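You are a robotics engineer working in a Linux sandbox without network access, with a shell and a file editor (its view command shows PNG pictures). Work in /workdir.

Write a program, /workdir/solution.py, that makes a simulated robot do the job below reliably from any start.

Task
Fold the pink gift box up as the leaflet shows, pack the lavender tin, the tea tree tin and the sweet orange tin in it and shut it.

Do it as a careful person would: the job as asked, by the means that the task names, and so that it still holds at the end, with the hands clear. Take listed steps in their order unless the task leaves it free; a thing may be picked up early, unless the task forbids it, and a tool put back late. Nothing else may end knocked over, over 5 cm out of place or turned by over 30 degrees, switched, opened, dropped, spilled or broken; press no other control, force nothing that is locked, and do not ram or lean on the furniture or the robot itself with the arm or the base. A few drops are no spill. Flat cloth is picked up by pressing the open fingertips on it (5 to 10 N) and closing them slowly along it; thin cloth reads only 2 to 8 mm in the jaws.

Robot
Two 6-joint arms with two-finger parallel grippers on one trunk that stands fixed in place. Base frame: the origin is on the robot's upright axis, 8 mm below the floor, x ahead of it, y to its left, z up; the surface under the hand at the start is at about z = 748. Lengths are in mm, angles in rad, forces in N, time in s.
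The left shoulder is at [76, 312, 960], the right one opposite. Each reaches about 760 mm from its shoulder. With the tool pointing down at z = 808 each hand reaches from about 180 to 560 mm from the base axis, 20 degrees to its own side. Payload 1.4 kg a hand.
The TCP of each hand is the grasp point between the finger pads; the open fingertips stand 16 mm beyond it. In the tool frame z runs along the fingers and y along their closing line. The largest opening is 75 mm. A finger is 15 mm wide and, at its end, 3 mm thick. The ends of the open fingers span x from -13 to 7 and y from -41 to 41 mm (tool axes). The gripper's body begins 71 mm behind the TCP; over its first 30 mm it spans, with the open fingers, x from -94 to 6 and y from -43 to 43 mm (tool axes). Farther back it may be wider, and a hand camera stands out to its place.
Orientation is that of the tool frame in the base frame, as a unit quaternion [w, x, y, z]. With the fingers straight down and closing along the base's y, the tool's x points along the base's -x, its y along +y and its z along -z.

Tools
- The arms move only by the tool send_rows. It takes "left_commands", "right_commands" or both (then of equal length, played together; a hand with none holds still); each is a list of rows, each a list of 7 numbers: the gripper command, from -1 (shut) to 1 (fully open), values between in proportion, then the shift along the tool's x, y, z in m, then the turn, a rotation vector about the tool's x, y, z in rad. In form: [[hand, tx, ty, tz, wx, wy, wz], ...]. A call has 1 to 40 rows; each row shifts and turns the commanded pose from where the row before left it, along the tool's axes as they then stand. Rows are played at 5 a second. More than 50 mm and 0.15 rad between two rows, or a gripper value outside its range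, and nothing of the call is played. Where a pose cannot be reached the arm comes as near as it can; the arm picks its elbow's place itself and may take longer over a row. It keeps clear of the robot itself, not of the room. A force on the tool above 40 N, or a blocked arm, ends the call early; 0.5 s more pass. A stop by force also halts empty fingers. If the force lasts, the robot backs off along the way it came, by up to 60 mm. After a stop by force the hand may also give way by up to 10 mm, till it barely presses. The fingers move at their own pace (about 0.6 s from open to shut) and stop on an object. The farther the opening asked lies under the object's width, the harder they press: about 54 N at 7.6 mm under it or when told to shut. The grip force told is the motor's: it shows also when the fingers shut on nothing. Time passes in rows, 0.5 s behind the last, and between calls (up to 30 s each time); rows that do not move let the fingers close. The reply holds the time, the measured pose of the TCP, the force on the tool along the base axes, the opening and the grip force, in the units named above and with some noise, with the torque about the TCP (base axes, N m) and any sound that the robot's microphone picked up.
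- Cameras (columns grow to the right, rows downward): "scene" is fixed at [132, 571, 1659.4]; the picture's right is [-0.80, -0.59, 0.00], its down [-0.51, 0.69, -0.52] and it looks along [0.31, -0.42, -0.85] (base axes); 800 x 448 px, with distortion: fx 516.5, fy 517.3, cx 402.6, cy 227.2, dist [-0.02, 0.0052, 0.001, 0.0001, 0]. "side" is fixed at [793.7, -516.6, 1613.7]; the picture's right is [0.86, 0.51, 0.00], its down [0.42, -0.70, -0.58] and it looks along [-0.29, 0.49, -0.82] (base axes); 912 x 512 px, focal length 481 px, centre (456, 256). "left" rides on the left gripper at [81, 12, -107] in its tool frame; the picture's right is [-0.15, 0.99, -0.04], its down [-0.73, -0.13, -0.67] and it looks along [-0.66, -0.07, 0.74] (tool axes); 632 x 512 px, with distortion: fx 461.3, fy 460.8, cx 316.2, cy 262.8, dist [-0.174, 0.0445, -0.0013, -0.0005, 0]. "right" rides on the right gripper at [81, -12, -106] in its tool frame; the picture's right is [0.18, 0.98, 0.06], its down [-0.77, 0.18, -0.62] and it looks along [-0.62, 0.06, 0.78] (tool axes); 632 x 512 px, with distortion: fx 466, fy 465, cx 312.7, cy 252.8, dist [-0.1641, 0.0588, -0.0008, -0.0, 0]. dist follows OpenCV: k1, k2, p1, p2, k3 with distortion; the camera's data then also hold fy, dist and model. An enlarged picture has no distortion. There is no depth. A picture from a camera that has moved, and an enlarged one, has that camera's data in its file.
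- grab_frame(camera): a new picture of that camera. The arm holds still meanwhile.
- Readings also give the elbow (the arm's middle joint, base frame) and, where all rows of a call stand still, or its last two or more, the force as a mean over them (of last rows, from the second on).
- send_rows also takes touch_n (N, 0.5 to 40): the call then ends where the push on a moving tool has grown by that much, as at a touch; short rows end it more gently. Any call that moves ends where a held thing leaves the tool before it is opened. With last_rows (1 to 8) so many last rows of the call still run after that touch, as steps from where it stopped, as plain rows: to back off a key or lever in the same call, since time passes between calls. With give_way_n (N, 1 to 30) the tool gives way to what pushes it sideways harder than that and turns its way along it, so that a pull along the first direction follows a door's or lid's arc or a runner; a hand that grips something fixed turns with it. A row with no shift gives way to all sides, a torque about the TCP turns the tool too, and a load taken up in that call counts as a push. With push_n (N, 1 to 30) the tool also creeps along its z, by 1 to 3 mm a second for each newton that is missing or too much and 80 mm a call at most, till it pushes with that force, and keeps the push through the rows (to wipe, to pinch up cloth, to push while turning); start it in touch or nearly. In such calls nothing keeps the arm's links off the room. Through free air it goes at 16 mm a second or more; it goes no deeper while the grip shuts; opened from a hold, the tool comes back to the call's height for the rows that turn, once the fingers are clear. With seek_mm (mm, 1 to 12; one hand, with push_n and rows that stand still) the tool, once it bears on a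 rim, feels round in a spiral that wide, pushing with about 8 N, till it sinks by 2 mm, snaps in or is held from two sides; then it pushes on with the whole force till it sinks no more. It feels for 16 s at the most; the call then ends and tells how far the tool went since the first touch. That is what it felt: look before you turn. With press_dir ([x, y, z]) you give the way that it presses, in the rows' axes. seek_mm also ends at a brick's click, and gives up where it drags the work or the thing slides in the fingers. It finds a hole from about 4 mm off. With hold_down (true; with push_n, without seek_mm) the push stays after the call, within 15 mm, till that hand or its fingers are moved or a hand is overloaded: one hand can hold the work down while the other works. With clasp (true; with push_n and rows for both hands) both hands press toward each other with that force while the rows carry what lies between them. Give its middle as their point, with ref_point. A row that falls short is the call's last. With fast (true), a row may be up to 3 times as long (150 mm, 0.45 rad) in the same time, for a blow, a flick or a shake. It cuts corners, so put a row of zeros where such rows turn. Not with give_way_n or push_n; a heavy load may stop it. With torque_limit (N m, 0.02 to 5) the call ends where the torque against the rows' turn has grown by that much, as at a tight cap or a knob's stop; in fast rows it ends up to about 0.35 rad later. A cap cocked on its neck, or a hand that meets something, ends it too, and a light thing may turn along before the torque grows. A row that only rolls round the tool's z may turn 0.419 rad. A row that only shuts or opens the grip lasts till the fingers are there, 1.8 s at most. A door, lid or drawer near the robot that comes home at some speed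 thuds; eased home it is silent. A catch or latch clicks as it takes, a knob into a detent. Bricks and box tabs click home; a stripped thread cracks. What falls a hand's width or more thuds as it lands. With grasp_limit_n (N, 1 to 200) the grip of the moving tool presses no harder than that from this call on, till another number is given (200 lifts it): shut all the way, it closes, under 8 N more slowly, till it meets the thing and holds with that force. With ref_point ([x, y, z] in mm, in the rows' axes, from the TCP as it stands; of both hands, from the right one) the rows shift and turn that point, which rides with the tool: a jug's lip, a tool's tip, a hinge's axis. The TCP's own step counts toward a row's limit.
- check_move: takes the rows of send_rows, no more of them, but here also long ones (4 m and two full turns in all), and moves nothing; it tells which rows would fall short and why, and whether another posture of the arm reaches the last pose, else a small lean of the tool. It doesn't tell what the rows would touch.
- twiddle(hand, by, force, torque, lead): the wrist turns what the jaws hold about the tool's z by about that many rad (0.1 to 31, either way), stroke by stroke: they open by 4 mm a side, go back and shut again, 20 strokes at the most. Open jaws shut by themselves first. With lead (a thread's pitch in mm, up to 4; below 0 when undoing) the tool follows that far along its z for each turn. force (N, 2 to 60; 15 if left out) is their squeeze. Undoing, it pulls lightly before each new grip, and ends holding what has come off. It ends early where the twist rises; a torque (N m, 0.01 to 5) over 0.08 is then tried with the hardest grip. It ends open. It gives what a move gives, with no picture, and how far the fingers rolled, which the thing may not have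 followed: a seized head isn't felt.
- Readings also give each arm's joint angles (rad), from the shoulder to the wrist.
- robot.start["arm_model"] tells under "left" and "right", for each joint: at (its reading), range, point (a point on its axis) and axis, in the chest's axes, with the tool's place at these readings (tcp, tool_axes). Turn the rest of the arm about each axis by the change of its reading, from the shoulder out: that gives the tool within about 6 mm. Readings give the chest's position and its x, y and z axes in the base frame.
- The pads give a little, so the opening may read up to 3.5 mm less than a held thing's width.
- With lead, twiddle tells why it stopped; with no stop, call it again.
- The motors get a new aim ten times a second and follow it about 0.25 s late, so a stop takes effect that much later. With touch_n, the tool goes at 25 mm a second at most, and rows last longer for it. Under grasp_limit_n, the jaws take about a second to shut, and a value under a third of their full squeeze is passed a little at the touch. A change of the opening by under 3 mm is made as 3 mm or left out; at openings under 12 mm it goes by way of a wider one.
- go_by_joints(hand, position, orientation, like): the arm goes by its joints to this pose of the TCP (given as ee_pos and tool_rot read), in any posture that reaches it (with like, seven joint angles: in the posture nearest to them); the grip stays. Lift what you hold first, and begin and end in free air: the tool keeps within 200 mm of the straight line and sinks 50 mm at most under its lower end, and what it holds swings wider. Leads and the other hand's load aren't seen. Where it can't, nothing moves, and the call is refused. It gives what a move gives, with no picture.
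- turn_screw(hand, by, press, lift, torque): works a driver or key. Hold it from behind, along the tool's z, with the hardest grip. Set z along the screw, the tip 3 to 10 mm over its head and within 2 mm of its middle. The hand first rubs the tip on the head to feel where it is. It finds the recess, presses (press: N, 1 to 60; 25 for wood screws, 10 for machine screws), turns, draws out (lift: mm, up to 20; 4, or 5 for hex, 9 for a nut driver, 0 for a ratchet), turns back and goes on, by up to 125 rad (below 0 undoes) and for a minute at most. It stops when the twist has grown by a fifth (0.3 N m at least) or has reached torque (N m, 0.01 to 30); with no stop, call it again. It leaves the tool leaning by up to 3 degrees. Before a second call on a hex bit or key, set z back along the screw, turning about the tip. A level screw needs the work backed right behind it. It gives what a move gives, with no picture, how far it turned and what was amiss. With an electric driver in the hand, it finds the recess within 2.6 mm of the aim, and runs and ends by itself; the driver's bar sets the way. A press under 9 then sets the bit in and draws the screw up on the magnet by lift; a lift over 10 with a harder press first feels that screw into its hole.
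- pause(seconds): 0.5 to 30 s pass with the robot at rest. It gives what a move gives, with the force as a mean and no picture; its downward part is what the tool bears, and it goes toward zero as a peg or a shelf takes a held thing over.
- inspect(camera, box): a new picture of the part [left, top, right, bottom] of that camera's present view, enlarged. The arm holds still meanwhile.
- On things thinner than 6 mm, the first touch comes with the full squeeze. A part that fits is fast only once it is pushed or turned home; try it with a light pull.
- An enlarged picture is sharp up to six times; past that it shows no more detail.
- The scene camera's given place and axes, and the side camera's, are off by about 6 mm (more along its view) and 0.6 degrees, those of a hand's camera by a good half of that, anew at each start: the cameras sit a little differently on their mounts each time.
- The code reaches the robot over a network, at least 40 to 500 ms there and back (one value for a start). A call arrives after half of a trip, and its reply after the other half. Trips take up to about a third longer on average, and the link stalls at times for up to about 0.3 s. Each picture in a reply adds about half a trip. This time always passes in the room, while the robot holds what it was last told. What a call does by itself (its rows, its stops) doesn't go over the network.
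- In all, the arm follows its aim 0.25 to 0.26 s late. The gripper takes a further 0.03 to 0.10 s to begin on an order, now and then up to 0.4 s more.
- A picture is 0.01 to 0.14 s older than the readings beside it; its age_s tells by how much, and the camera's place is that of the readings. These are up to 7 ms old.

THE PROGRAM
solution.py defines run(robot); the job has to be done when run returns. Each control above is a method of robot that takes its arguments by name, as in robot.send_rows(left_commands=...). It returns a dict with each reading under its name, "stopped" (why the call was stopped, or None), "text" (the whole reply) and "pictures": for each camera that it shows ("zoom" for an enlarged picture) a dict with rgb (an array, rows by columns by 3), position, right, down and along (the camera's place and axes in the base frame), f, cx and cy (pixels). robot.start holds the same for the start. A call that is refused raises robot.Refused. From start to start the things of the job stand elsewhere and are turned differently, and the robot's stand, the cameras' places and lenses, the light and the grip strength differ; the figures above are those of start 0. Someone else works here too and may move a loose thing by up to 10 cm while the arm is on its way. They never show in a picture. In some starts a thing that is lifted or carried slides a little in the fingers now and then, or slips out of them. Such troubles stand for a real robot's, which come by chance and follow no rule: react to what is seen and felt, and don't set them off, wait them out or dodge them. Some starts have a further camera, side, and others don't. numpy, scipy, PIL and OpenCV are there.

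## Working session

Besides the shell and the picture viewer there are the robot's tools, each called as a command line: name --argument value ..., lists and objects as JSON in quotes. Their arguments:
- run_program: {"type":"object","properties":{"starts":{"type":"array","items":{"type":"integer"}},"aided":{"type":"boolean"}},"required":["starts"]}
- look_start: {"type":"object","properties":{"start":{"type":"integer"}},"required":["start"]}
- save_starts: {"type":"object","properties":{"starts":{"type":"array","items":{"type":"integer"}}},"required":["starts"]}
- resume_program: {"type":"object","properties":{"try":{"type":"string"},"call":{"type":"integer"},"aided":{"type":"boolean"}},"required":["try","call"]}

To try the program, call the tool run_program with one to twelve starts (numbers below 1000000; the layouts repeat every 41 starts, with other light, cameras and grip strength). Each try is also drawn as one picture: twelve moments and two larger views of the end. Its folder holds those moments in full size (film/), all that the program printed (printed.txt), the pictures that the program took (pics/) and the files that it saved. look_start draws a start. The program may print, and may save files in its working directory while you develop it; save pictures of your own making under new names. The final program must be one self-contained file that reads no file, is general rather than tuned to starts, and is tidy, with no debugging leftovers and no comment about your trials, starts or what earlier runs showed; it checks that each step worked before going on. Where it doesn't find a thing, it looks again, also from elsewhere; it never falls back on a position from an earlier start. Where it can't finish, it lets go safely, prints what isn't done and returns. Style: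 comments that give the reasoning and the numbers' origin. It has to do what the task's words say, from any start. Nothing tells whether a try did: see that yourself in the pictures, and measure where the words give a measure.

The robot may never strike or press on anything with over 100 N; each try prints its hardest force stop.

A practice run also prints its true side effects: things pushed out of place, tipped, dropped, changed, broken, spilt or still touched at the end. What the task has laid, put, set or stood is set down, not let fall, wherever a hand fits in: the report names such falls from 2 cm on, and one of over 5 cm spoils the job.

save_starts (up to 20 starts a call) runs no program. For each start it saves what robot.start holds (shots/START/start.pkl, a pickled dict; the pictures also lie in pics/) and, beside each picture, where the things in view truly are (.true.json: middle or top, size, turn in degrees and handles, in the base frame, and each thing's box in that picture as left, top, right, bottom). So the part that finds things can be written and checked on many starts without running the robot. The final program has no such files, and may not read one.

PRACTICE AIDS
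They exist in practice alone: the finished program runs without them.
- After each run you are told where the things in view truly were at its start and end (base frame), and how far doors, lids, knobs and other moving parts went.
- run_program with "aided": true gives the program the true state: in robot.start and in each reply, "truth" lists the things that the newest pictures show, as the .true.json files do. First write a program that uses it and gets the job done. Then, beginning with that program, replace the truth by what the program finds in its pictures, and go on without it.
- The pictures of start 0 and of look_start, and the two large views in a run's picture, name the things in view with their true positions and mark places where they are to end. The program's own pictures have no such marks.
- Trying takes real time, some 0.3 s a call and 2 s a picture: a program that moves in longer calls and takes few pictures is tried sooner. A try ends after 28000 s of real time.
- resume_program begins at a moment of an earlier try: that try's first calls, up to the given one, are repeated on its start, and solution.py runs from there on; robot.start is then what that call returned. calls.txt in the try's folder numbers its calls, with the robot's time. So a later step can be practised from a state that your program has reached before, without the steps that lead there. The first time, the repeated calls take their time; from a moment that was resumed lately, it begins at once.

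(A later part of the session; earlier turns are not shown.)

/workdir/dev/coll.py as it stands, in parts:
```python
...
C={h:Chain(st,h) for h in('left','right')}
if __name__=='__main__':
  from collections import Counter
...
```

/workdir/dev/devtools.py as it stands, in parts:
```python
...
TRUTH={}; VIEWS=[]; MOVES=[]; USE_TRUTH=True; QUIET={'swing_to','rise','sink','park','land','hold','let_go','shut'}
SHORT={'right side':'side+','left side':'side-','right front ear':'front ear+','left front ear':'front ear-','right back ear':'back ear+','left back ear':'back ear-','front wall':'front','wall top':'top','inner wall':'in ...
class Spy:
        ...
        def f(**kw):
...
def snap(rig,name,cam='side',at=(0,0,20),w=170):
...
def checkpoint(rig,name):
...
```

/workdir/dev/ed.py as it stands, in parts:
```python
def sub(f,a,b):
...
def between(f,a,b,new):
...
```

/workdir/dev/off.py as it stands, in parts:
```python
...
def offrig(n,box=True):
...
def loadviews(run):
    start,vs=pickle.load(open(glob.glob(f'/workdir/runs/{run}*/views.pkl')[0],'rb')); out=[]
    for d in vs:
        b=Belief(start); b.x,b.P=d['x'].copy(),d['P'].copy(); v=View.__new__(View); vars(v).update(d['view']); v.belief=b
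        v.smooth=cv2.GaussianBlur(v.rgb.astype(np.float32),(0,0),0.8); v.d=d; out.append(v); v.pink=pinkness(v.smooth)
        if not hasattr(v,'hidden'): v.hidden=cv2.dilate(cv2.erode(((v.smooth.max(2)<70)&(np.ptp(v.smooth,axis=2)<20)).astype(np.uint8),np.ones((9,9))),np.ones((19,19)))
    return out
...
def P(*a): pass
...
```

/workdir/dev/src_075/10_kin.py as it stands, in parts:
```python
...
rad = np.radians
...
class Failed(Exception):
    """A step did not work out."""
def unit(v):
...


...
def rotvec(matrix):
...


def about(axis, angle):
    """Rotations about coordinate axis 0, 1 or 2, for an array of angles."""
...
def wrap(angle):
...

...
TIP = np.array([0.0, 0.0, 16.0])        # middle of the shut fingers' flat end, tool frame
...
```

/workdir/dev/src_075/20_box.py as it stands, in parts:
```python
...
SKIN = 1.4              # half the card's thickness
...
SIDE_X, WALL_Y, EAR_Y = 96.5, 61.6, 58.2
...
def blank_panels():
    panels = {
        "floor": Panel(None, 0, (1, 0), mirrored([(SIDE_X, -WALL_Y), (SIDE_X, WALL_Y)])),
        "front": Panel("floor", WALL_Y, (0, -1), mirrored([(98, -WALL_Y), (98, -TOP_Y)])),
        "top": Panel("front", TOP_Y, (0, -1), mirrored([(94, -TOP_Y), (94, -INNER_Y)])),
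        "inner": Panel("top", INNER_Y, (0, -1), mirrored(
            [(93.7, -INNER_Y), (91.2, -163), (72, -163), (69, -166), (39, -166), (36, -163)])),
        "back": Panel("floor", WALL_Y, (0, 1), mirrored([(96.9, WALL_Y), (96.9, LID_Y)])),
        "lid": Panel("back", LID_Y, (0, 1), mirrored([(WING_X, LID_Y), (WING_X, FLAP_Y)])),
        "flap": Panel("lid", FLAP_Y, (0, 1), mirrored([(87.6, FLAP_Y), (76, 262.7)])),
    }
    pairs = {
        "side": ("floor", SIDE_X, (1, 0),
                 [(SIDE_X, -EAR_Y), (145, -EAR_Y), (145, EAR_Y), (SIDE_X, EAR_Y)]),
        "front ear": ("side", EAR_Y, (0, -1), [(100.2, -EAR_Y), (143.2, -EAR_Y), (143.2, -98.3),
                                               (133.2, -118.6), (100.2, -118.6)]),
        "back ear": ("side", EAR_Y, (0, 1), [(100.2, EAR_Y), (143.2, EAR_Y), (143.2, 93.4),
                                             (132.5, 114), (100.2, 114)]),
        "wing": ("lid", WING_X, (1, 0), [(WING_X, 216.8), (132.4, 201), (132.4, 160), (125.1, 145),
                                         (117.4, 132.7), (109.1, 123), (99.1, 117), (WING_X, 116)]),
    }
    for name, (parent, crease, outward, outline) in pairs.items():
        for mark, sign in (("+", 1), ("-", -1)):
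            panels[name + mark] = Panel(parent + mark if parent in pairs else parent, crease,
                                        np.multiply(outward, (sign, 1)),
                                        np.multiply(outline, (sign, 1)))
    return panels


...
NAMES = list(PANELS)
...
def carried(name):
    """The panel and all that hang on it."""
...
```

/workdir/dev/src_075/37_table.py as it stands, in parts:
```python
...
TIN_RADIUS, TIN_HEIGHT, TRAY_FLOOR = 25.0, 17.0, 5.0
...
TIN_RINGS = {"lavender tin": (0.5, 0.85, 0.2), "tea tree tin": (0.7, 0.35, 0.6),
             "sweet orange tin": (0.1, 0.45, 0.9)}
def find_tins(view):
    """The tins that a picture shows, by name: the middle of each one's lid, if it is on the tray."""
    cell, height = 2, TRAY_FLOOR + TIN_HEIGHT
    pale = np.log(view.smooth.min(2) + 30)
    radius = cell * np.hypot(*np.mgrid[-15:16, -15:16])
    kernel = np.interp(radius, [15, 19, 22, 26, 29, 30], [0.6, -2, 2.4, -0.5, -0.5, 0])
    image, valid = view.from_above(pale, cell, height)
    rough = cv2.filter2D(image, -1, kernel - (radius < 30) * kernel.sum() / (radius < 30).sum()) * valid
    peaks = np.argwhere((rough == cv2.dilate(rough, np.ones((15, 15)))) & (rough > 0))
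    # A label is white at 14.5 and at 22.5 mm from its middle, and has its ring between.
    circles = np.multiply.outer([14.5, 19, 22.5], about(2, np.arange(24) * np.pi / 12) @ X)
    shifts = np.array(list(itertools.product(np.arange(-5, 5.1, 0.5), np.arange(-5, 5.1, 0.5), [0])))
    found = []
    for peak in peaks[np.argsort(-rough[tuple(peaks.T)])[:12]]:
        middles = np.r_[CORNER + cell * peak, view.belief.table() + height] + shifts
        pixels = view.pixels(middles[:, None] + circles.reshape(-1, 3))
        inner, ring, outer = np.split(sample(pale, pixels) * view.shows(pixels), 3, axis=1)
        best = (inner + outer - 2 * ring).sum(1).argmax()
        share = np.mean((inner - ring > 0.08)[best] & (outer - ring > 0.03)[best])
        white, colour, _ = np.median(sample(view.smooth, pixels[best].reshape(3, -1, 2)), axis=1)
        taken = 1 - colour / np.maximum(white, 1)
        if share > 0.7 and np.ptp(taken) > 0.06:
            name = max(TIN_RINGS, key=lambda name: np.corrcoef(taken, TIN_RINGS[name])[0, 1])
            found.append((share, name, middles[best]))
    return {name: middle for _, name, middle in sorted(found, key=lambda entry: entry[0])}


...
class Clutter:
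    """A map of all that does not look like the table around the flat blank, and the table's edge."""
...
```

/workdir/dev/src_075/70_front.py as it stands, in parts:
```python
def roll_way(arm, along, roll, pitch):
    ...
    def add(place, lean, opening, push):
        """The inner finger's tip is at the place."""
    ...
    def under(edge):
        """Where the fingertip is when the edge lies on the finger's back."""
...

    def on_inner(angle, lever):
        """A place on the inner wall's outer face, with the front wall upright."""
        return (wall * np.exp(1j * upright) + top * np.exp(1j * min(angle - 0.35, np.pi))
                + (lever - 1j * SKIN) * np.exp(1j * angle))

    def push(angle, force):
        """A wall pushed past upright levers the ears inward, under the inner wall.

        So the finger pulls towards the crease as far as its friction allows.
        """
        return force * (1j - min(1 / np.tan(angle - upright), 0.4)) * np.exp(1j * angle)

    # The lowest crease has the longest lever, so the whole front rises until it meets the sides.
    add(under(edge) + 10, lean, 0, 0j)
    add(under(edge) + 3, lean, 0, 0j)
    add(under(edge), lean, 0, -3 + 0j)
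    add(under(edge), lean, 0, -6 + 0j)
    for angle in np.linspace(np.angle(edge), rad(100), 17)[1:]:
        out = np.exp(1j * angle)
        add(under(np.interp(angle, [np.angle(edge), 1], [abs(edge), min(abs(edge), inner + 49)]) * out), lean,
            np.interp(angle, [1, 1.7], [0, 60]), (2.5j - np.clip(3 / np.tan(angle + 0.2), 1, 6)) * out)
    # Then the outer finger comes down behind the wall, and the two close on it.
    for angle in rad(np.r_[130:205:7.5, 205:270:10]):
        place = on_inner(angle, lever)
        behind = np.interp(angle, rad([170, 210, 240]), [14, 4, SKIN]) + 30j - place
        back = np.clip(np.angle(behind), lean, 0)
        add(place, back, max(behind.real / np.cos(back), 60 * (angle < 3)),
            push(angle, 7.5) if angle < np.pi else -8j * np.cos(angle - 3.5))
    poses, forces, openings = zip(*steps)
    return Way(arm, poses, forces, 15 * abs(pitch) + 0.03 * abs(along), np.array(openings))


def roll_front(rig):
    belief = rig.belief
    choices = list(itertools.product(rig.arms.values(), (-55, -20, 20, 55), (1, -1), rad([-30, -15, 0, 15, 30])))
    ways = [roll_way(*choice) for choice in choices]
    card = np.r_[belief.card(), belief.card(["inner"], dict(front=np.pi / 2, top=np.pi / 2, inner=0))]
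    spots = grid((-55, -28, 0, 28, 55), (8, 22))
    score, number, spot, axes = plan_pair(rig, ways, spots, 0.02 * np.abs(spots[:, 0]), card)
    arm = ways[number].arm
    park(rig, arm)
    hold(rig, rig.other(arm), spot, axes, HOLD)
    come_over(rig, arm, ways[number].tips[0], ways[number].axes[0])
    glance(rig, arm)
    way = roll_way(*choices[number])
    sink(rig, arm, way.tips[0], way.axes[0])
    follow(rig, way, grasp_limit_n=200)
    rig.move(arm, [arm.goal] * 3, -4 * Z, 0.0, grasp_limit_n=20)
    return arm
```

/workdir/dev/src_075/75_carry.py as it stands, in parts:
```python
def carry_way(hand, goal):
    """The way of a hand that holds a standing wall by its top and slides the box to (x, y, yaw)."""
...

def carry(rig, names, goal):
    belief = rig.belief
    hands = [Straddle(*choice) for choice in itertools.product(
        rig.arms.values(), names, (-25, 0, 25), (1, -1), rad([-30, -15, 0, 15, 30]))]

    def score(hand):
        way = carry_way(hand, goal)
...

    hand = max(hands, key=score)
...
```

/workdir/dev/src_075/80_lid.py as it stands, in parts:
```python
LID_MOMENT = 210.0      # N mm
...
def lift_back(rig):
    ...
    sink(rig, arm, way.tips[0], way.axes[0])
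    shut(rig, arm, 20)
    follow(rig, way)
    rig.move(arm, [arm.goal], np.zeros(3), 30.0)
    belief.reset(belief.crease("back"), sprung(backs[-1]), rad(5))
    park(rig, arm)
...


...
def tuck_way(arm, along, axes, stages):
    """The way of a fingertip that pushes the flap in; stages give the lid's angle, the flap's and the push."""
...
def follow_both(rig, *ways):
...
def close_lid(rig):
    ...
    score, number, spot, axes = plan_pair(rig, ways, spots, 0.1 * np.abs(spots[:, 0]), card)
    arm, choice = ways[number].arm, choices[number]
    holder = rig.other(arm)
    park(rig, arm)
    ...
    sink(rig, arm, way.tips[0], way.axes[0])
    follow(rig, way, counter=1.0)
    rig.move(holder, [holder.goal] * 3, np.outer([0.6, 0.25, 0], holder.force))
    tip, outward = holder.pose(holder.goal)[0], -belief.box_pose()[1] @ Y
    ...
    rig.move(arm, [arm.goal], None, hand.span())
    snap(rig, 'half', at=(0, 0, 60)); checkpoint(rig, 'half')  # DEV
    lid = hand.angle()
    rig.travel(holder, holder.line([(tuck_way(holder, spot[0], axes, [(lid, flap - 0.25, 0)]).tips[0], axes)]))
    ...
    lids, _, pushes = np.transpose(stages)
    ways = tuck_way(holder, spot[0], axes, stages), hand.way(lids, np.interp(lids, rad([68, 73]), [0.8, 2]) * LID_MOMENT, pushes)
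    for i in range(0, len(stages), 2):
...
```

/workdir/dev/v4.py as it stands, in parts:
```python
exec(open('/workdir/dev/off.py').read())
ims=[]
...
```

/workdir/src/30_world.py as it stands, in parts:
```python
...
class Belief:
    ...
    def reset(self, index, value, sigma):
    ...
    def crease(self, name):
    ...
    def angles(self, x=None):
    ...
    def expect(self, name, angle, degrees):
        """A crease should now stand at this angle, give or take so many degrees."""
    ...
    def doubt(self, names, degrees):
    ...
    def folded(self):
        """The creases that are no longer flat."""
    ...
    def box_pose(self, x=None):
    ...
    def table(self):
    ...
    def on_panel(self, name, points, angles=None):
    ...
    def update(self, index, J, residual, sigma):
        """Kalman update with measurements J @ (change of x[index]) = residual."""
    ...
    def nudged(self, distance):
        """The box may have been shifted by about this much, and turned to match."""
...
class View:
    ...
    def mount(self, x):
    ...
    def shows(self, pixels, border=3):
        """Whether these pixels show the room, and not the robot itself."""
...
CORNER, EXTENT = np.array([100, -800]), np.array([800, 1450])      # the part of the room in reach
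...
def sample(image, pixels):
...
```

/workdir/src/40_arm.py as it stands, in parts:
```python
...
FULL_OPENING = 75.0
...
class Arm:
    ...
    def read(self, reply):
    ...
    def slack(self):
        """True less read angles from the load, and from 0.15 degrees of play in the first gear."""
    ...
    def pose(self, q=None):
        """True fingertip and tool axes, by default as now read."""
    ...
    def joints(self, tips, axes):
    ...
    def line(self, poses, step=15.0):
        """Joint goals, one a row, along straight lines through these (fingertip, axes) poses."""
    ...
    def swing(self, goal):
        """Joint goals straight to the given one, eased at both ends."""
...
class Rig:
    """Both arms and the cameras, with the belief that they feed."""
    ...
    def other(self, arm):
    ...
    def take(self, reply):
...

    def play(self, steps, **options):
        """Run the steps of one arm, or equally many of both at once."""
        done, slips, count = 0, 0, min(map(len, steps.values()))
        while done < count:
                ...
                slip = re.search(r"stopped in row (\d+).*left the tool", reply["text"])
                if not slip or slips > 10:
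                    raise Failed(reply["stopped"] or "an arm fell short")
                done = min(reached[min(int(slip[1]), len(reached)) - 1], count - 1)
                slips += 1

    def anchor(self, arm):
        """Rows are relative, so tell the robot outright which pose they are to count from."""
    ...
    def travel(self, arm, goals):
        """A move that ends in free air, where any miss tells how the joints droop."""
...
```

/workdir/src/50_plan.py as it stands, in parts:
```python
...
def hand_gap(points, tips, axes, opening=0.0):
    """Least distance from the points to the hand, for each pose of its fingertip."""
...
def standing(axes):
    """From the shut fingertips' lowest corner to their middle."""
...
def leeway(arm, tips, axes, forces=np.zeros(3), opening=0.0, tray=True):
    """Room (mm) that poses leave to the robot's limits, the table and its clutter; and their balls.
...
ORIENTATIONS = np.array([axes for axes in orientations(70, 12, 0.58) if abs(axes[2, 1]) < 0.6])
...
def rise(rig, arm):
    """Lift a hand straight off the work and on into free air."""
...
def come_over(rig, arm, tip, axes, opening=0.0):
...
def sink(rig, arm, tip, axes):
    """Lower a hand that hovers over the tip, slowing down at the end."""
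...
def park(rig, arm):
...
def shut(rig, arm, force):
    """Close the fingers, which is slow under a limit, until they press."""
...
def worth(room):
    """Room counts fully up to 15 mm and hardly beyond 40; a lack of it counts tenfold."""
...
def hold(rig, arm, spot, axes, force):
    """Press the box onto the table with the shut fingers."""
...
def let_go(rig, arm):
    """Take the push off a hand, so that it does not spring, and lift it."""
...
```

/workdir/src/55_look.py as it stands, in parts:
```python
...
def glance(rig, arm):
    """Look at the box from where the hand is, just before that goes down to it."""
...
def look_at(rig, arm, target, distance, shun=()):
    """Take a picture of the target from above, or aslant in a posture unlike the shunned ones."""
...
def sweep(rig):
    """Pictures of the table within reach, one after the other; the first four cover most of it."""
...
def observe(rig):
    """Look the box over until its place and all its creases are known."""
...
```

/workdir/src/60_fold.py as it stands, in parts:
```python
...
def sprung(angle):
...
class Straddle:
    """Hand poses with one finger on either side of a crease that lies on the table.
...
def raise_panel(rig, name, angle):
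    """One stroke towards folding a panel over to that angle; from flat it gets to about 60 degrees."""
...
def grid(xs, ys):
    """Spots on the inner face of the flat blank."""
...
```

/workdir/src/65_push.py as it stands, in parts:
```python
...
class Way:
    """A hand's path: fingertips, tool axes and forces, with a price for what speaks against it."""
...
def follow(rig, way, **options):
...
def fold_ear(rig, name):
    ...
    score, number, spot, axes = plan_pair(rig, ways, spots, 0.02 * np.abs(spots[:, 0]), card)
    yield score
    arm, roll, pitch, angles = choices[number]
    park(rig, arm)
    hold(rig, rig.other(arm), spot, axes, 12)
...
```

```bash
cd /workdir && cat > /tmp/e.py <<'EOF'
exec(open('/workdir/dev/ed.py').read())
# ---- front
between('src/70_front.py','    def on_inner','    def push(','''    def on_inner(angle, front=upright):
        """A place on the inner wall's outer face, when that points this way."""
        return (wall * np.exp(1j * front) + top * np.exp(1j * min(angle - 0.35, np.pi))
                + (lever - 1j * SKIN) * np.exp(1j * angle))

''')
between('src/70_front.py','    # The lowest crease has','        behind = np.interp','''    bent = angles["top"] + angles["inner"]
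    if angles["front"] + bent < rad(120):
        # The lowest crease has the longest lever, so the whole front rises until it meets the sides.
        for aside, force in ((10, 0), (3, 0), (0, -3), (0, -6)):
            add(under(edge) + aside, lean, 0, force + 0j)
        for angle in np.linspace(np.angle(edge), rad(100), 17)[1:]:
            out = np.exp(1j * angle)
            add(under(np.interp(angle, [min(np.angle(edge), 0.9), 1], [abs(edge), min(abs(edge), inner + 49)]) * out),
                lean, np.interp(angle, [1, 1.7], [0, 60]), (2.5j - np.clip(3 / np.tan(angle + 0.2), 1, 6)) * out)
    else:
        # It has been rolled over before and sprung back: the outer finger brings the wall upright.
        for aside, front in [(10 + 6j, angles["front"])] + [(0, a) for a in np.linspace(angles["front"], upright, 10)]:
            place = on_inner(front + bent, front)
            ridge = (wall - 3j) * np.exp(1j * front) - place
            back = np.clip(np.angle(ridge) - 0.35, rad(-45), 0)
            add(place + aside, back, (ridge / np.exp(1j * back)).real, 0j if aside else -4 - 1j)
    # Then the outer finger comes down behind the wall, and the two close on it.
    for angle in [angle for angle in rad(np.r_[130:205:7.5, 205:270:10]) if angle > min(upright + bent, 4)]:
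        place = on_inner(angle)
''')
sub('src/70_front.py','''    arm = ways[number].arm
''','''    yield score
    arm = ways[number].arm
''')
sub('src/70_front.py','ways[number].axes[0])','ways[number].axes[0], ways[number].opening[0])')
between('src/70_front.py','    follow(rig, way, grasp',None,'''    belief.doubt(["front", "inner"], 30)
    belief.doubt(["front ear+", "front ear-"], 8)
    follow(rig, way, grasp_limit_n=200)
    # Pinched flat, the wall has its tabs over their slots; the pads' friction drags them in.
    rig.heard = ""
    rig.move(arm, [arm.goal] * 3, -4 * Z, 0.0, grasp_limit_n=20)
    tip, axes = arm.pose()
    for force, depth in ((12, 0), (18, 1), (22, 3), (25, 6), (27, 9), (27, 12)):
        if "click" not in rig.heard:
            rig.move(arm, arm.line([(tip - depth * Z, axes)] * 2), -force * Z)
    arm.goal = arm.q + arm.slack()
    rig.move(arm, [arm.goal] * 5, np.outer([0.6, 0.25, 0, 0, 0], arm.force), [0, 0, 0, 20, 40])
    clicked = "click" in rig.heard
    for name, home, loose in zip(carried("front"), FRONT_HOME, rad([55, 52, 61])):
        belief.expect(name, home if clicked else loose, 2 if clicked or name == "top" else 25)
    for name in ("front ear+", "front ear-", "side+", "side-") if clicked else ():
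        belief.expect(name, np.pi / 2, 1)
    park(rig, arm)
    let_go(rig, rig.other(arm))


FRONT_HOME = rad([90, 80, 100])


def front_home(belief):
    front, top, inner = (belief.angles()[name] for name in carried("front"))
    return front > rad(80) and top + inner > rad(160)


def inner_height(belief):
    return belief.on_panel("inner", -163 * Y)[2] - belief.table()
''')
# ---- lid
s=open('src/80_lid.py').read()
s=s.replace('''    arm = ways[number].arm
''','''    yield score
    arm = ways[number].arm
''').replace('''    arm, choice = ways[number].arm, choices[number]
''','''    yield score
    arm, choice = ways[number].arm, choices[number]
''')
open('src/80_lid.py','w').write(s)
sub('src/80_lid.py','''    shut(rig, arm, 20)
''','''    belief.doubt(["back", "lid", "flap"], [8, 3, 6])
    shut(rig, arm, 20)
''')
sub('src/80_lid.py','belief.reset(belief.crease("back"), sprung(backs[-1]), rad(5))','belief.expect("back", sprung(backs[-1]), 8)')
sub('src/80_lid.py','''    follow(rig, way)
    belief.reset([belief.crease("back"), belief.crease("lid")], rad([50, 0]), rad(5))
''','''    belief.doubt(["back", "lid"], [15, 6])
    follow(rig, way)
    belief.expect("back", rad(45), 15)
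''')
sub('src/80_lid.py','''    follow(rig, way, counter=1.0)
''','''    belief.doubt(["back", "lid", "flap"], [15, 25, 20])
    follow(rig, way, counter=1.0)
''')
sub('src/80_lid.py',"    snap(rig, 'half', at=(0, 0, 60)); checkpoint(rig, 'half')  # DEV\n",'')
between('src/80_lid.py','    ways = tuck_way(holder, spot[0], axes, stages)',None,'''    follow_both(rig, tuck_way(holder, spot[0], axes, stages),
                hand.way(lids, np.interp(lids, rad([68, 73]), [0.8, 2]) * LID_MOMENT, pushes))
    for name in ("back", "lid", "flap", "back ear+", "back ear-"):
        belief.expect(name, np.pi / 2, 2 if "ear" in name else 20)
    # Nothing but the flap's friction stops the lid, so the push grows until it lies level.
    for share in np.arange(1.6, 4, 0.3):
        if hand.angle() < rad(87):
            follow_both(rig, hand.way(np.linspace(hand.angle(), rad(89), 4), share * LID_MOMENT))
    rig.take(rig.robot.pause(seconds=5))
    park(rig, holder)
    let_go(rig, arm)


def lid_shut(belief):
    return belief.angles()["back"] + belief.angles()["lid"] > rad(170)
''')
# ---- carry
between('src/75_carry.py','def carry(',None,'''def handles(belief):
    """The walls that stand well enough to move the box by."""
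    return (["front"] * int(front_home(belief))
            + [name for name in ("side+", "side-") if belief.angles()[name] > rad(55)])


def carry(rig, goal):
    belief = rig.belief
    hands = [Straddle(*choice) for choice in itertools.product(
        rig.arms.values(), handles(belief), (-20, 20), (1, -1), rad([-30, -15, 0, 15, 30]))]

    def score(hand):
        way, held = carry_way(hand, goal), carried("front") if hand.name == "front" else [hand.name]
        card = belief.card([name for name in NAMES if name not in held])
        return (worth(min(way.room()[0].min(), 2 * hand_gap(card, way.tips[0], way.axes[0], way.opening)))
                - way.price + 2 * len(held))

    scores = [score(hand) for hand in hands]
    yield max(scores)
    hand = hands[np.argmax(scores)]
    arm, way = hand.arm, carry_way(hand, goal)
    park(rig, rig.other(arm))
    come_over(rig, arm, way.tips[0], way.axes[0], way.opening)
    glance(rig, arm)
    way = carry_way(hand, goal)
    sink(rig, arm, way.tips[0], way.axes[0])
    shut(rig, arm, 18)
    belief.doubt([hand.name], 2)
    rig.move(arm, arm.joints(way.tips + 2 * Z, way.axes)[0])
    belief.put(goal)
    belief.nudged(6.0)
    rig.move(arm, [arm.goal], None, way.opening)
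    rise(rig, arm)


def drag(rig, goal):
    """Slide the flat blank, without turning it, by a fingertip on its centre of mass."""
    belief = rig.belief
    shift = np.r_[(goal - belief.place())[:2], 0]
    spots = belief.on_panel("floor", [0, 45, SKIN]) + np.linspace(0, 1, 20)[:, None] * shift
    ways = [Way(arm, [(spot + standing(axes), axes) for spot in spots], 2 * unit(shift) - 6 * Z, 12 * (1 + axes[2, 2]))
            for arm in rig.arms.values() for axes in ORIENTATIONS[::5]]
    scores = [worth(way.room()[0].min()) - way.price for way in ways]
    yield max(scores)
    way = ways[np.argmax(scores)]
    park(rig, rig.other(way.arm))
    hold(rig, way.arm, [0, 45, SKIN], way.axes[0], 6)
    rig.move(way.arm, way.arm.joints(way.tips, way.axes)[0], way.forces)
    belief.put(goal)
    belief.nudged(20.0)
    let_go(rig, way.arm)


# ---------------------------------------------------------------------------
# Where to work on the box. Each step is a generator: it plans, yields a score for the room
# that its plan has, and acts only when it is run on.
# ---------------------------------------------------------------------------

HOME = np.array([385, -135, rad(178)])      # here both arms reach most of the blank
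GOOD = 14.0                                 # a score beyond this is not worth moving the box for


def apart(places, place):
    """A distance between places (x, y, yaw) of the box."""
    step = places - place
    return np.linalg.norm([step[..., 0], 0.5 * step[..., 1], 200 * wrap(step[..., 2])], axis=0)


def open_places(belief):
    """Places that the box can be slid to in a straight line, where it lies well on the table."""
    here, clutter, (origin, turn) = belief.place(), belief.clutter, belief.box_pose()
    yaws = here[2] + (wrap(HOME[2] + rad(np.arange(-32, 33, 4)) - here[2]) if handles(belief) else np.zeros(1))
    places = np.array(list(itertools.product(range(335, 490, 10), range(-345, 130, 15), yaws)))

    def moved(points, places):
        return points @ about(2, -places[:, 2]) + np.c_[places[:, :2], np.full(len(places), origin[2])][:, None]

    def support(places):
        feet = grid((-90, 90), (-WALL_Y, WALL_Y if "back" in belief.folded() else 170))
        return (moved(feet, places) @ clutter.inward).min(1) - clutter.edge

    def gap(places):
        return clutter.gap(moved((belief.card()[::3] - origin) @ turn, places)).min(1)

    places = places[support(places) > min(5, support(here[None])[0])]
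    for share, least in ((1, 12), (0.7, 3), (0.4, 3)):
        places = places[gap(here + share * (places - here)) >= min(least, gap(here[None])[0] + 12 * share - 7)]
    return places


def best_place(rig, step):
    """Climb from the open place nearest home to one where the step has room; None: stay."""
    belief = rig.belief
    here, places, tried = belief.place(), open_places(belief), []

    def merit(place):
        belief.put(place)
        score = next(step())
        belief.put(here)
        return min(score, GOOD) - apart(place, HOME) / 20

    staying = merit(here) + (2.5 if handles(belief) else GOOD + apart(here, HOME) / 20)
    for _ in range(25):
        best, centre = max(tried, key=lambda entry: entry[0], default=(staying, HOME))
        places = places[GOOD - apart(places, HOME) / 20 > max(best, staying) + 0.5]
        if not len(places):
            break
        place = places[np.argmin(apart(places, centre) + 0.2 * apart(places, HOME))]
        tried.append((merit(place), place))
        places = places[apart(places, place) > np.clip(0.3 * (GOOD - tried[-1][0]), 14, 30)]
    best, centre = max(tried, key=lambda entry: entry[0], default=(staying, None))
    return centre if best > staying else None


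def perform(plan):
    if next(plan) < -60:
        raise Failed("the hands have no room for that")
    next(plan, None)


def make_room(rig, step):
    """Move the box to where the step goes best, in stages if no one hand reaches all the way."""
    belief, goal = rig.belief, best_place(rig, step)
    move = carry if handles(belief) else drag
    for _ in range(3):
        here = belief.place()
        if goal is None or apart(here, goal) < 12:
            return
        stages = [here + share * (goal - here) * [1, 1, move is carry] for share in (1, 0.7, 0.4)]
        perform(move(rig, max(stages, key=lambda stage: min(next(move(rig, stage)), 3))))
        observe(rig)
''')
sub('src/40_arm.py','def play(self, steps, **options):','def play(self, steps, slips=10, **options):')
sub('src/40_arm.py','done, slips, count = 0, 0, min(','done, count = 0, min(')
sub('src/40_arm.py','if not slip or slips > 10:','if not (slip and slips):')
sub('src/40_arm.py','slips += 1','slips -= 1')
# ---- tins finder with depth
between('src/37_table.py','    shifts = np.array(list','        share = np.mean','''    level = np.array(list(itertools.product(range(-5, 6), range(-5, 6), [0])))
    found = []
    for peak in peaks[np.argsort(-rough[tuple(peaks.T)])[:12]]:
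        middle = np.r_[CORNER + cell * peak, view.belief.table() + height]
        ray = middle - view.pose()[0]
        deeper = np.outer(np.arange(-10, 11), ray / np.sum(ray ** 2) * 170)     # near by, its size tells
        for shifts in (level, deeper, 0.3 * level, 0.4 * deeper, 0.1 * level):
            pixels = view.pixels((middle + shifts)[:, None] + circles.reshape(-1, 3))
            inner, *ring, outer = np.split(sample(pale, pixels) * view.shows(pixels), len(circles), axis=1)
            ring = np.mean(ring, axis=0)
            best = (inner + outer - 2 * ring).sum(1).argmax()
            middle = middle + shifts[best]
''')
sub('src/37_table.py','[14.5, 19, 22.5]','[14.5, 18, 19, 20, 22.5]')
sub('src/37_table.py','white, colour, _ = np.median(sample(view.smooth, pixels[best].reshape(3, -1, 2)), axis=1)','white, colour, _ = np.median(sample(view.smooth, pixels[best].reshape(len(circles), -1, 2)), axis=1)[::2]')
sub('src/37_table.py','middles[best]','middle')
sub('src/37_table.py',"lid, if it is on the tray.","lid.")
EOF
python3 /tmp/e.py
cat > src/78_tins.py <<'EOF'


# ---------------------------------------------------------------------------
# Packing the tins
# ---------------------------------------------------------------------------

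# Ways to hold a tin level: the hand tilted forward by so much, and turned from its arm's direction.
TILTS, TURNS = rad([0, -12, 12, 22, 30, 37]), rad(np.arange(-105, 106, 15))
TIN_OPENING = 64.0


def tin_grasps(arm, top, depth=13.0):
    """Fingertips and axes, by tilt and turn, with the fingers reaching that far down the tin."""
    x, y, _ = top - arm.chain.base
    axes = about(2, np.arctan2(y, x) + TURNS) @ about(1, np.pi - TILTS[:, None])
    return top + 5 * axes[..., 2] * [1, 1, 0] + (standing(axes)[..., 2:] - depth) * Z, axes


def grasp_scores(arm, name, top):
    """How much room each way of holding the tin has, with its lid's middle there."""
    belief = arm.belief
    rim = TIN_RADIUS * about(2, np.arange(24) * np.pi / 12) @ X
    things = np.concatenate([belief.card()] + [other + rim for key, other in belief.tins.items() if key != name])
    things = things[things[:, 2] > belief.table() + 8]
    tips, axes = tin_grasps(arm, top)
    gaps = [hand_gap(things, tips + up * Z, axes, TIN_OPENING) for up in (0, 50)]
    room = np.minimum(leeway(arm, tips, axes, opening=TIN_OPENING, tray=False)[0], 1.5 * np.minimum(*gaps))
    room = np.minimum(room, leeway(arm, tips + 65 * Z, axes, opening=TIN_OPENING)[0])
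    camera = belief.clutter.gap(tips + axes @ (arm.mount[0] - TIP)) - 25
    return worth(np.minimum(room, camera)) - 12 * np.abs(TILTS)[:, None] - 5 * over_rim(belief, tips, axes)


def over_rim(belief, tips, axes):
    """Whether a fingertip would be near the tray's rim, or beyond it."""
    gaps = [belief.clutter.gap(tips + side * axes[..., 1] - 30 * Z) for side in (-34, 0, 34)]
    return (gaps[1] < 0) & (np.max(gaps, axis=0) > -18)


def in_box(belief, top):
    origin, turn = belief.box_pose()
    return (top - origin) @ turn


def packed(belief, name):
    """In the box, and out of the way of the lid's wings and flap."""
    x, y, _ = in_box(belief, belief.tins[name])
    return abs(x) < 63 and -18 < y < 28


def plan_transfer(rig, name):
    """Score, arm, goal, and the grasps at both ends; where no one grasp does it, by way of the table."""
    belief, arms = rig.belief, list(rig.arms.values())
    others = [top for key, top in belief.tins.items() if key != name]

    def free(top, distance):
        return all(np.linalg.norm((top - other)[:2]) > distance for other in others)

    def scores(top):
        return np.array([grasp_scores(arm, name, top) for arm in arms])

    def link(first, second, goal=None):
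        both = np.minimum(first.max(2), second.max(2))
        arm, tilt = np.unravel_index(both.argmax(), both.shape)
        return both.max(), arms[arm], goal, (tilt, first[arm, tilt].argmax()), (tilt, second[arm, tilt].argmax())

    seats = belief.on_panel("floor", [[x, y, SKIN + TIN_HEIGHT] for y in (3, 20, -12) for x in (-56, 56, 0)])
    seat = next((top for top in seats if free(top, 52)), seats[2])
    start, end = scores(belief.tins[name]), scores(seat)
    plans = [link(start, end, seat)]
    if plans[0][0] < 0:
        card = belief.card()[:, :2]
        for top in grid(range(280, 480, 35), range(-150, 330, 40)) + (belief.table() + TIN_HEIGHT - SKIN) * Z:
            if (free(top, 75) and belief.clutter.gap(top) > 45 and np.linalg.norm(card - top[:2], axis=1).min() > 65
                    and top @ belief.clutter.inward > belief.clutter.edge + 55):
                halt = scores(top)
                score, *plan = link(start, halt, top)
                plans.append((min(score, link(halt, end)[0]) - 5, *plan))
    return max(plans, key=lambda plan: plan[0])


def tin_way(arm, first, last):
    """A low way from one pose to the other, so that a tin that slips out does not fall far."""
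    (start, axes), (end, last_axes), belief = first, last, arm.belief
    (azimuth, *_, roll), _ = np.diff(arm.joints([start, end], [axes, last_axes])[0], axis=0)[0], None
    turn = azimuth - roll + wrap(rotvec(last_axes @ axes.T)[2] - azimuth + roll)
    shares = np.linspace(0, 1, 20)
    tips, turned = start + shares[:, None] * (end - start), about(2, shares * turn) @ axes
    card = belief.card()
    distance = np.linalg.norm(tips[:, None, :2] - card[:, :2], axis=2)
    tips[:, 2] = np.maximum((card[:, 2] + np.interp(distance, [45, 120], [26, -50])).max(1), belief.table() + 48)
    return list(zip(tips, turned))


def pack_tin(rig, name):
    belief = rig.belief
    score, arm, goal, pick, put = plan_transfer(rig, name)
    yield score
    park(rig, rig.other(arm))
    top = belief.tins[name]
    tip, axes = (part[pick] for part in tin_grasps(arm, top))
    depth = 9.5 if over_rim(belief, tip, axes) else 13.0
    come_over(rig, arm, tip, axes, TIN_OPENING)
    sink(rig, arm, tip + 35 * Z, axes)
    seen = find_tins(rig.view(arm.hand))
    belief.tins.update(seen)
    if name not in seen or np.linalg.norm((seen[name] - top)[:2]) > 15:
        raise Failed(f"the {name} is not where it was")
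    tip = tin_grasps(arm, seen[name], depth)[0][pick]
    rig.travel(arm, arm.line([(tip + 22 * Z, axes), (tip, axes)], 7))
    shut(rig, arm, 30)
    if not 44 < arm.opening < 54:
        raise Failed(f"the {name} is not between the fingers")
    end, last_axes = (part[put] for part in tin_grasps(arm, goal, depth))
    try:
        rig.move(arm, arm.line([(tip + 6 * Z, axes)] + tin_way(arm, (tip, axes), (end, last_axes)), 20), slips=0)
        rig.move(arm, arm.line([(end + 8 * Z, last_axes)], 12), slips=0)
        end = end + (arm.pose(arm.goal)[0] - arm.pose()[0]) * [0.7, 0.7, 0]
        rig.move(arm, arm.line([(end, last_axes)] * 2, 3), -3 * Z)
    finally:
        belief.tins[name] = np.r_[arm.pose()[0][:2], goal[2]]
    rig.move(arm, [arm.goal] * 2, np.zeros(3), [0, arm.opening + 10])
    rig.travel(arm, arm.line([(end + 25 * Z, last_axes)]))
    rise(rig, arm)


def locate_tin(rig, name):
    """Look for a tin where it was last, then all over the table."""
    belief, postures = rig.belief, []

    def nearby():
        for distance in (280, 380) if name in belief.tins else ():
            arm = min(rig.arms.values(), key=lambda arm: np.linalg.norm(arm.chain.base - belief.tins[name]))
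            park(rig, rig.other(arm))
            yield look_at(rig, arm, belief.tins[name], distance, postures)
            postures.append(arm.goal)

    for view in itertools.chain(nearby(), sweep(rig)):
        seen = find_tins(view)
        belief.tins.update(seen)
        if name in seen:
            return
    raise Failed(f"the {name} is nowhere to be seen")
EOF
cat > src/90_main.py <<'EOF'


# ---------------------------------------------------------------------------
# The job
# ---------------------------------------------------------------------------

def withdraw(rig):
    """Let go of everything and take both hands up, the one that holds the box down last."""
    for arm in sorted(rig.arms.values(), key=lambda arm: arm.opening < 1):
        try:
            tip, axes = arm.pose()
            arm.goal, arm.bearing = arm.q + arm.slack(), 0.0
            rig.move(arm, [arm.goal] * 3, np.outer([0.6, 0.25, 0], arm.force))
            if arm.squeeze > 20 and abs(arm.opening - 2 * TIN_RADIUS) < 5:
                rig.move(arm, arm.line([(np.r_[tip[:2], rig.belief.table() + 5], axes)], 6))
                arm.goal = arm.q + arm.slack()
            if arm.opening > 1:
                rig.move(arm, [arm.goal] * 2, None, [arm.grip, min(arm.opening + 20, FULL_OPENING)])
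            rise(rig, arm)
        except Failed:
            rig.anchor(arm)
            rig.move(arm, arm.swing(arm.goal - [0, 0.3, 0.15, 0, 0, 0]), np.zeros(3), FULL_OPENING)
    rig.belief.nudged(15.0)


def attempt(rig, step, *details):
    """Try a step once, and see what has come of it."""
    try:
        make_room(rig, lambda: step(rig, *details))
        perform(step(rig, *details))
    except Failed as trouble:
        print("trouble:", trouble)
        P("TROUBLE", trouble, traceback.format_exc().count("\n"), [f.name for f in traceback.extract_tb(trouble.__traceback__)])  # DEV
        withdraw(rig)
    for arm in rig.arms.values():
        if arm.adrift:
            rig.anchor(arm)
    rig.belief.nudged(3.0)
    rig.belief.doubt(rig.belief.folded(), 1.5)
    observe(rig)


def achieve(rig, done, step, *details, tries=4):
    for _ in range(tries):
        if done():
            return
        attempt(rig, step, *details)
    if not done():
        raise Failed(f"{tries} tries did not do it")


def stands(rig, name, degrees):
    return lambda: rig.belief.angles()[name] > rad(degrees)


def fold_up(rig, name, fold, least):
    """Fold a panel over to `fold` degrees, or farther if it then springs back to under `least`."""
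    for tried in range(6):
        before = rig.belief.angles()[name]
        if before > rad(least - 3 * max(tried - 3, 0)):
            return
        attempt(rig, raise_panel, name, rad(min(fold, 175)))
        if before > rad(20):
            fold += np.clip((least + 4 - np.degrees(rig.belief.angles()[name])) / 0.64, 0, 10)
    if not stands(rig, name, least - 10)():
        raise Failed(f"the {name} does not stay up")


def fold_sides(rig):
    for name in sorted(("side+", "side-"), key=lambda name: -next(raise_panel(rig, name, 0))):
        fold_up(rig, name, 163, 86)


def fold_ears(rig):
    for name in ("front ear+", "front ear-", "back ear+", "back ear-"):
        achieve(rig, stands(rig, name, 76), fold_ear, name)


def fold_front(rig):
    achieve(rig, lambda: inner_height(rig.belief) > 11, raise_panel, "inner", rad(50))
    achieve(rig, lambda: front_home(rig.belief), roll_front)


def fold_lid(rig):
    fold_up(rig, "wing+", 156, 84)
    fold_up(rig, "wing-", 156, 84)
    fold_up(rig, "flap", 121, 58)


def fold_back(rig):
    achieve(rig, stands(rig, "back", 9), lift_back)
    achieve(rig, stands(rig, "back", 33), raise_back)


def pack_tins(rig):
    def done(name):
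        locate_tin(rig, name)
        return packed(rig.belief, name)

    for name in TIN_RINGS:
        achieve(rig, lambda: done(name), pack_tin, name, tries=8)


def shut_box(rig):
    achieve(rig, lambda: lid_shut(rig.belief), close_lid)


STAGES = [("finding the things", survey), ("folding the sides up", fold_sides), ("folding the ears in", fold_ears),
          ("rolling the front wall in", fold_front), ("folding the lid's wings and flap", fold_lid),
          ("raising the back wall", fold_back), ("packing the tins", pack_tins), ("shutting the lid", shut_box)]


def run(robot):
    rig = Rig(robot)
    for number, (_, stage) in enumerate(STAGES):
        try:
            stage(rig)
        except (Failed, robot.Refused) as trouble:
            print(f"Not done: {', '.join(name for name, _ in STAGES[number:])} ({trouble}).")
            withdraw(rig)
            break
    for arm in rig.arms.values():
        park(rig, arm)
EOF
sed -i 's/    (azimuth, \*_, roll), _ = np.diff(\(.*\))\[0\], None/    azimuth, *_, roll = np.diff(\1)[0]/' src/78_tins.py; grep -n "azimuth, \*_" src/78_tins.py
cat > dev/p4.py <<'EOF'
exec(open('/workdir/dev/off.py').read())
# dry run of the placement planner on surveyed layouts
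def surveyed(run):
    vs=[v for v in loadviews(run) if max(v.belief.angles().values())<.1][:17]; n=int(glob.glob(f'/workdir/runs/{run}*')[0].split('start')[1]); rig=offrig(n); b=rig.belief; b.x,b.P=vs[-1].belief.x,vs[-1].belief.P
    for v in vs: v.belief=b
    b.tins={k:np.array(vs[-1].d['truth'][k]['centre'])+[0,0,8.5] for k in TIN_RINGS}; b.clutter=Clutter(vs,b.tins.values()); return rig
def dry(rig):
    b=rig.belief; out=[]
    def do(step,*a,**res):
        t=time.time(); s=lambda: step(rig,*a); s0=next(s()); g=best_place(rig,s); m=''
        if g is not None:
            c=next((carry if handles(b) else drag)(rig,g)); m=f"{s0:.0f}>{'' if handles(b) else 'DRAG'}[{g[0]:.0f},{g[1]:.0f},{np.degrees(g[2]):.0f} c{c:.0f}]"; b.put(g); s0=next(s())
        if step is pack_tin:
            p=plan_transfer(rig,*a); b.tins[a[0]]=p[2]; m+=f'{p[1].hand[0]}{np.degrees(TILTS[p[3][0]]):.0f}/'
        out.append(f"{(a[0] if a else step.__name__).replace(' ear','E').replace(' tin','')}:{m}{s0:.0f}"+(f'({time.time()-t:.0f}s)' if time.time()-t>5 else ''))
        for k,v in res.items(): b.expect(k,rad(v),1)
    for n in sorted(("side+", "side-"), key=lambda name: -next(raise_panel(rig, name, 0))): do(raise_panel,n,2.8,**{n:91,'front ear'+n[-1]:-38,'back ear'+n[-1]:-38})
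    for n in ("front ear+", "front ear-", "back ear+", "back ear-"): do(fold_ear,n,**{n:50}); do(fold_ear,n,**{n:86})
    do(raise_panel,'inner',1,inner=18); do(roll_front,front=90,top=80,inner=100)
    for n in('wing+','wing-','flap'): do(raise_panel,n,2.7,**{n:70 if n=='flap' else 89})
    do(lift_back,back=14); do(raise_back,back=43)
    for n in TIN_RINGS:
        for k in range(3):
            if not packed(b,n): do(pack_tin,n)
    do(close_lid); return ' '.join(out)
if __name__=='__main__':
    for run in sys.argv[1:]: print(run,dry(surveyed(run)),flush=True)
EOF
export OMP_NUM_THREADS=1; (python3 dev/p4.py 074 075_start0 075_start2 > /tmp/o1 2>&1 & python3 dev/p4.py 075_start4 075_start12 075_start18 > /tmp/o2 2>&1; wait); cat /tmp/o1 /tmp/o2
```

```text
84:    azimuth, *_, roll = np.diff(arm.joints([start, end], [axes, last_axes])[0], axis=0)[0]
074 side-:20 side+:10>[385,-180,166 c21]18 frontE+:39 frontE+:46 frontE-:15 frontE-:33 backE+:28 backE+:44 backE-:11>[365,-165,174 c24]50 backE-:37 inner:7>[355,-195,174 c24]16 roll_front:-39>[375,-255,166 c24]9(9s) wing+:-106>[395,-75,174 c24]16 wing-:4>[355,-60,174 c24]19 flap:19 lift_back:19 raise_back:10(9s) lavender:l12/13 tea tree:r0/14 sweet orange:r0/15 close_lid:16
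075_start0 side-:22 side+:18>[395,-135,174 c24]16 frontE+:43 frontE+:47 frontE-:29 frontE-:41 backE+:42 backE+:47 backE-:63 backE-:48 inner:16 roll_front:13 wing+:11>[385,-120,182 c24]15 wing-:22 flap:20 lift_back:24 raise_back:-12>[385,-135,178 c24]11(9s) lavender:5>[405,-60,174 c24]l22/11 tea tree:l0/15 sweet orange:l12/13 close_lid:21
075_start2 side+:17 side-:-159>[385,-165,178 c24]22 frontE+:50 frontE+:48 frontE-:25 frontE-:41 backE+:56 backE+:48 backE-:60 backE-:47 inner:-30>[385,-195,178 c24]16 roll_front:-46>[395,-240,162 c24]11(9s) wing+:-6>[385,-120,182 c24]15 wing-:22 flap:20 lift_back:19 raise_back:-12>[385,-135,178 c24]11(8s) lavender:r22/11 tea tree:l12/10 sweet orange:10>[385,-90,174 c24]l0/15 close_lid:16
075_start4 side+:17 side-:15>[415,-90,186 c24]21 frontE+:59 frontE+:48 frontE-:41 frontE-:37 backE+:58 backE+:49 backE-:63 backE-:50 inner:16 roll_front:24 wing+:-211>[445,-45,170 c24]13 wing-:20 flap:19 lift_back:21 raise_back:8>[415,-120,178 c24]11(9s) lavender:l0/6(10s) lavender:r22/11 tea tree:10>[415,-75,174 c24]l0/15 sweet orange:l12/13 close_lid:24
075_start12 side+:17 side-:-65>[385,-135,178 c24]21 frontE+:49 frontE+:46 frontE-:23 frontE-:41 backE+:51 backE+:49 backE-:60 backE-:49 inner:16 roll_front:16 wing+:17 wing-:20 flap:20 lift_back:23 raise_back:11 lavender:l30/6(10s) lavender:r22/11 tea tree:4>[365,-135,170 c24]l-12/10 tea tree:r0/15 sweet orange:l37/9 close_lid:23
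075_start18 side-:-569>DRAG[395,-135,205 c22]22 side+:20>[395,-120,182 c24]16 frontE+:48 frontE+:49 frontE-:24 frontE-:43 backE+:58 backE+:49 backE-:62 backE-:50 inner:16 roll_front:14 wing+:19 wing-:22 flap:19 lift_back:25 raise_back:-12>[385,-120,178 c24]11(9s) lavender:3>[385,-60,178 c24]l12/12 tea tree:l0/14 sweet orange:l0/15 close_lid:23
```

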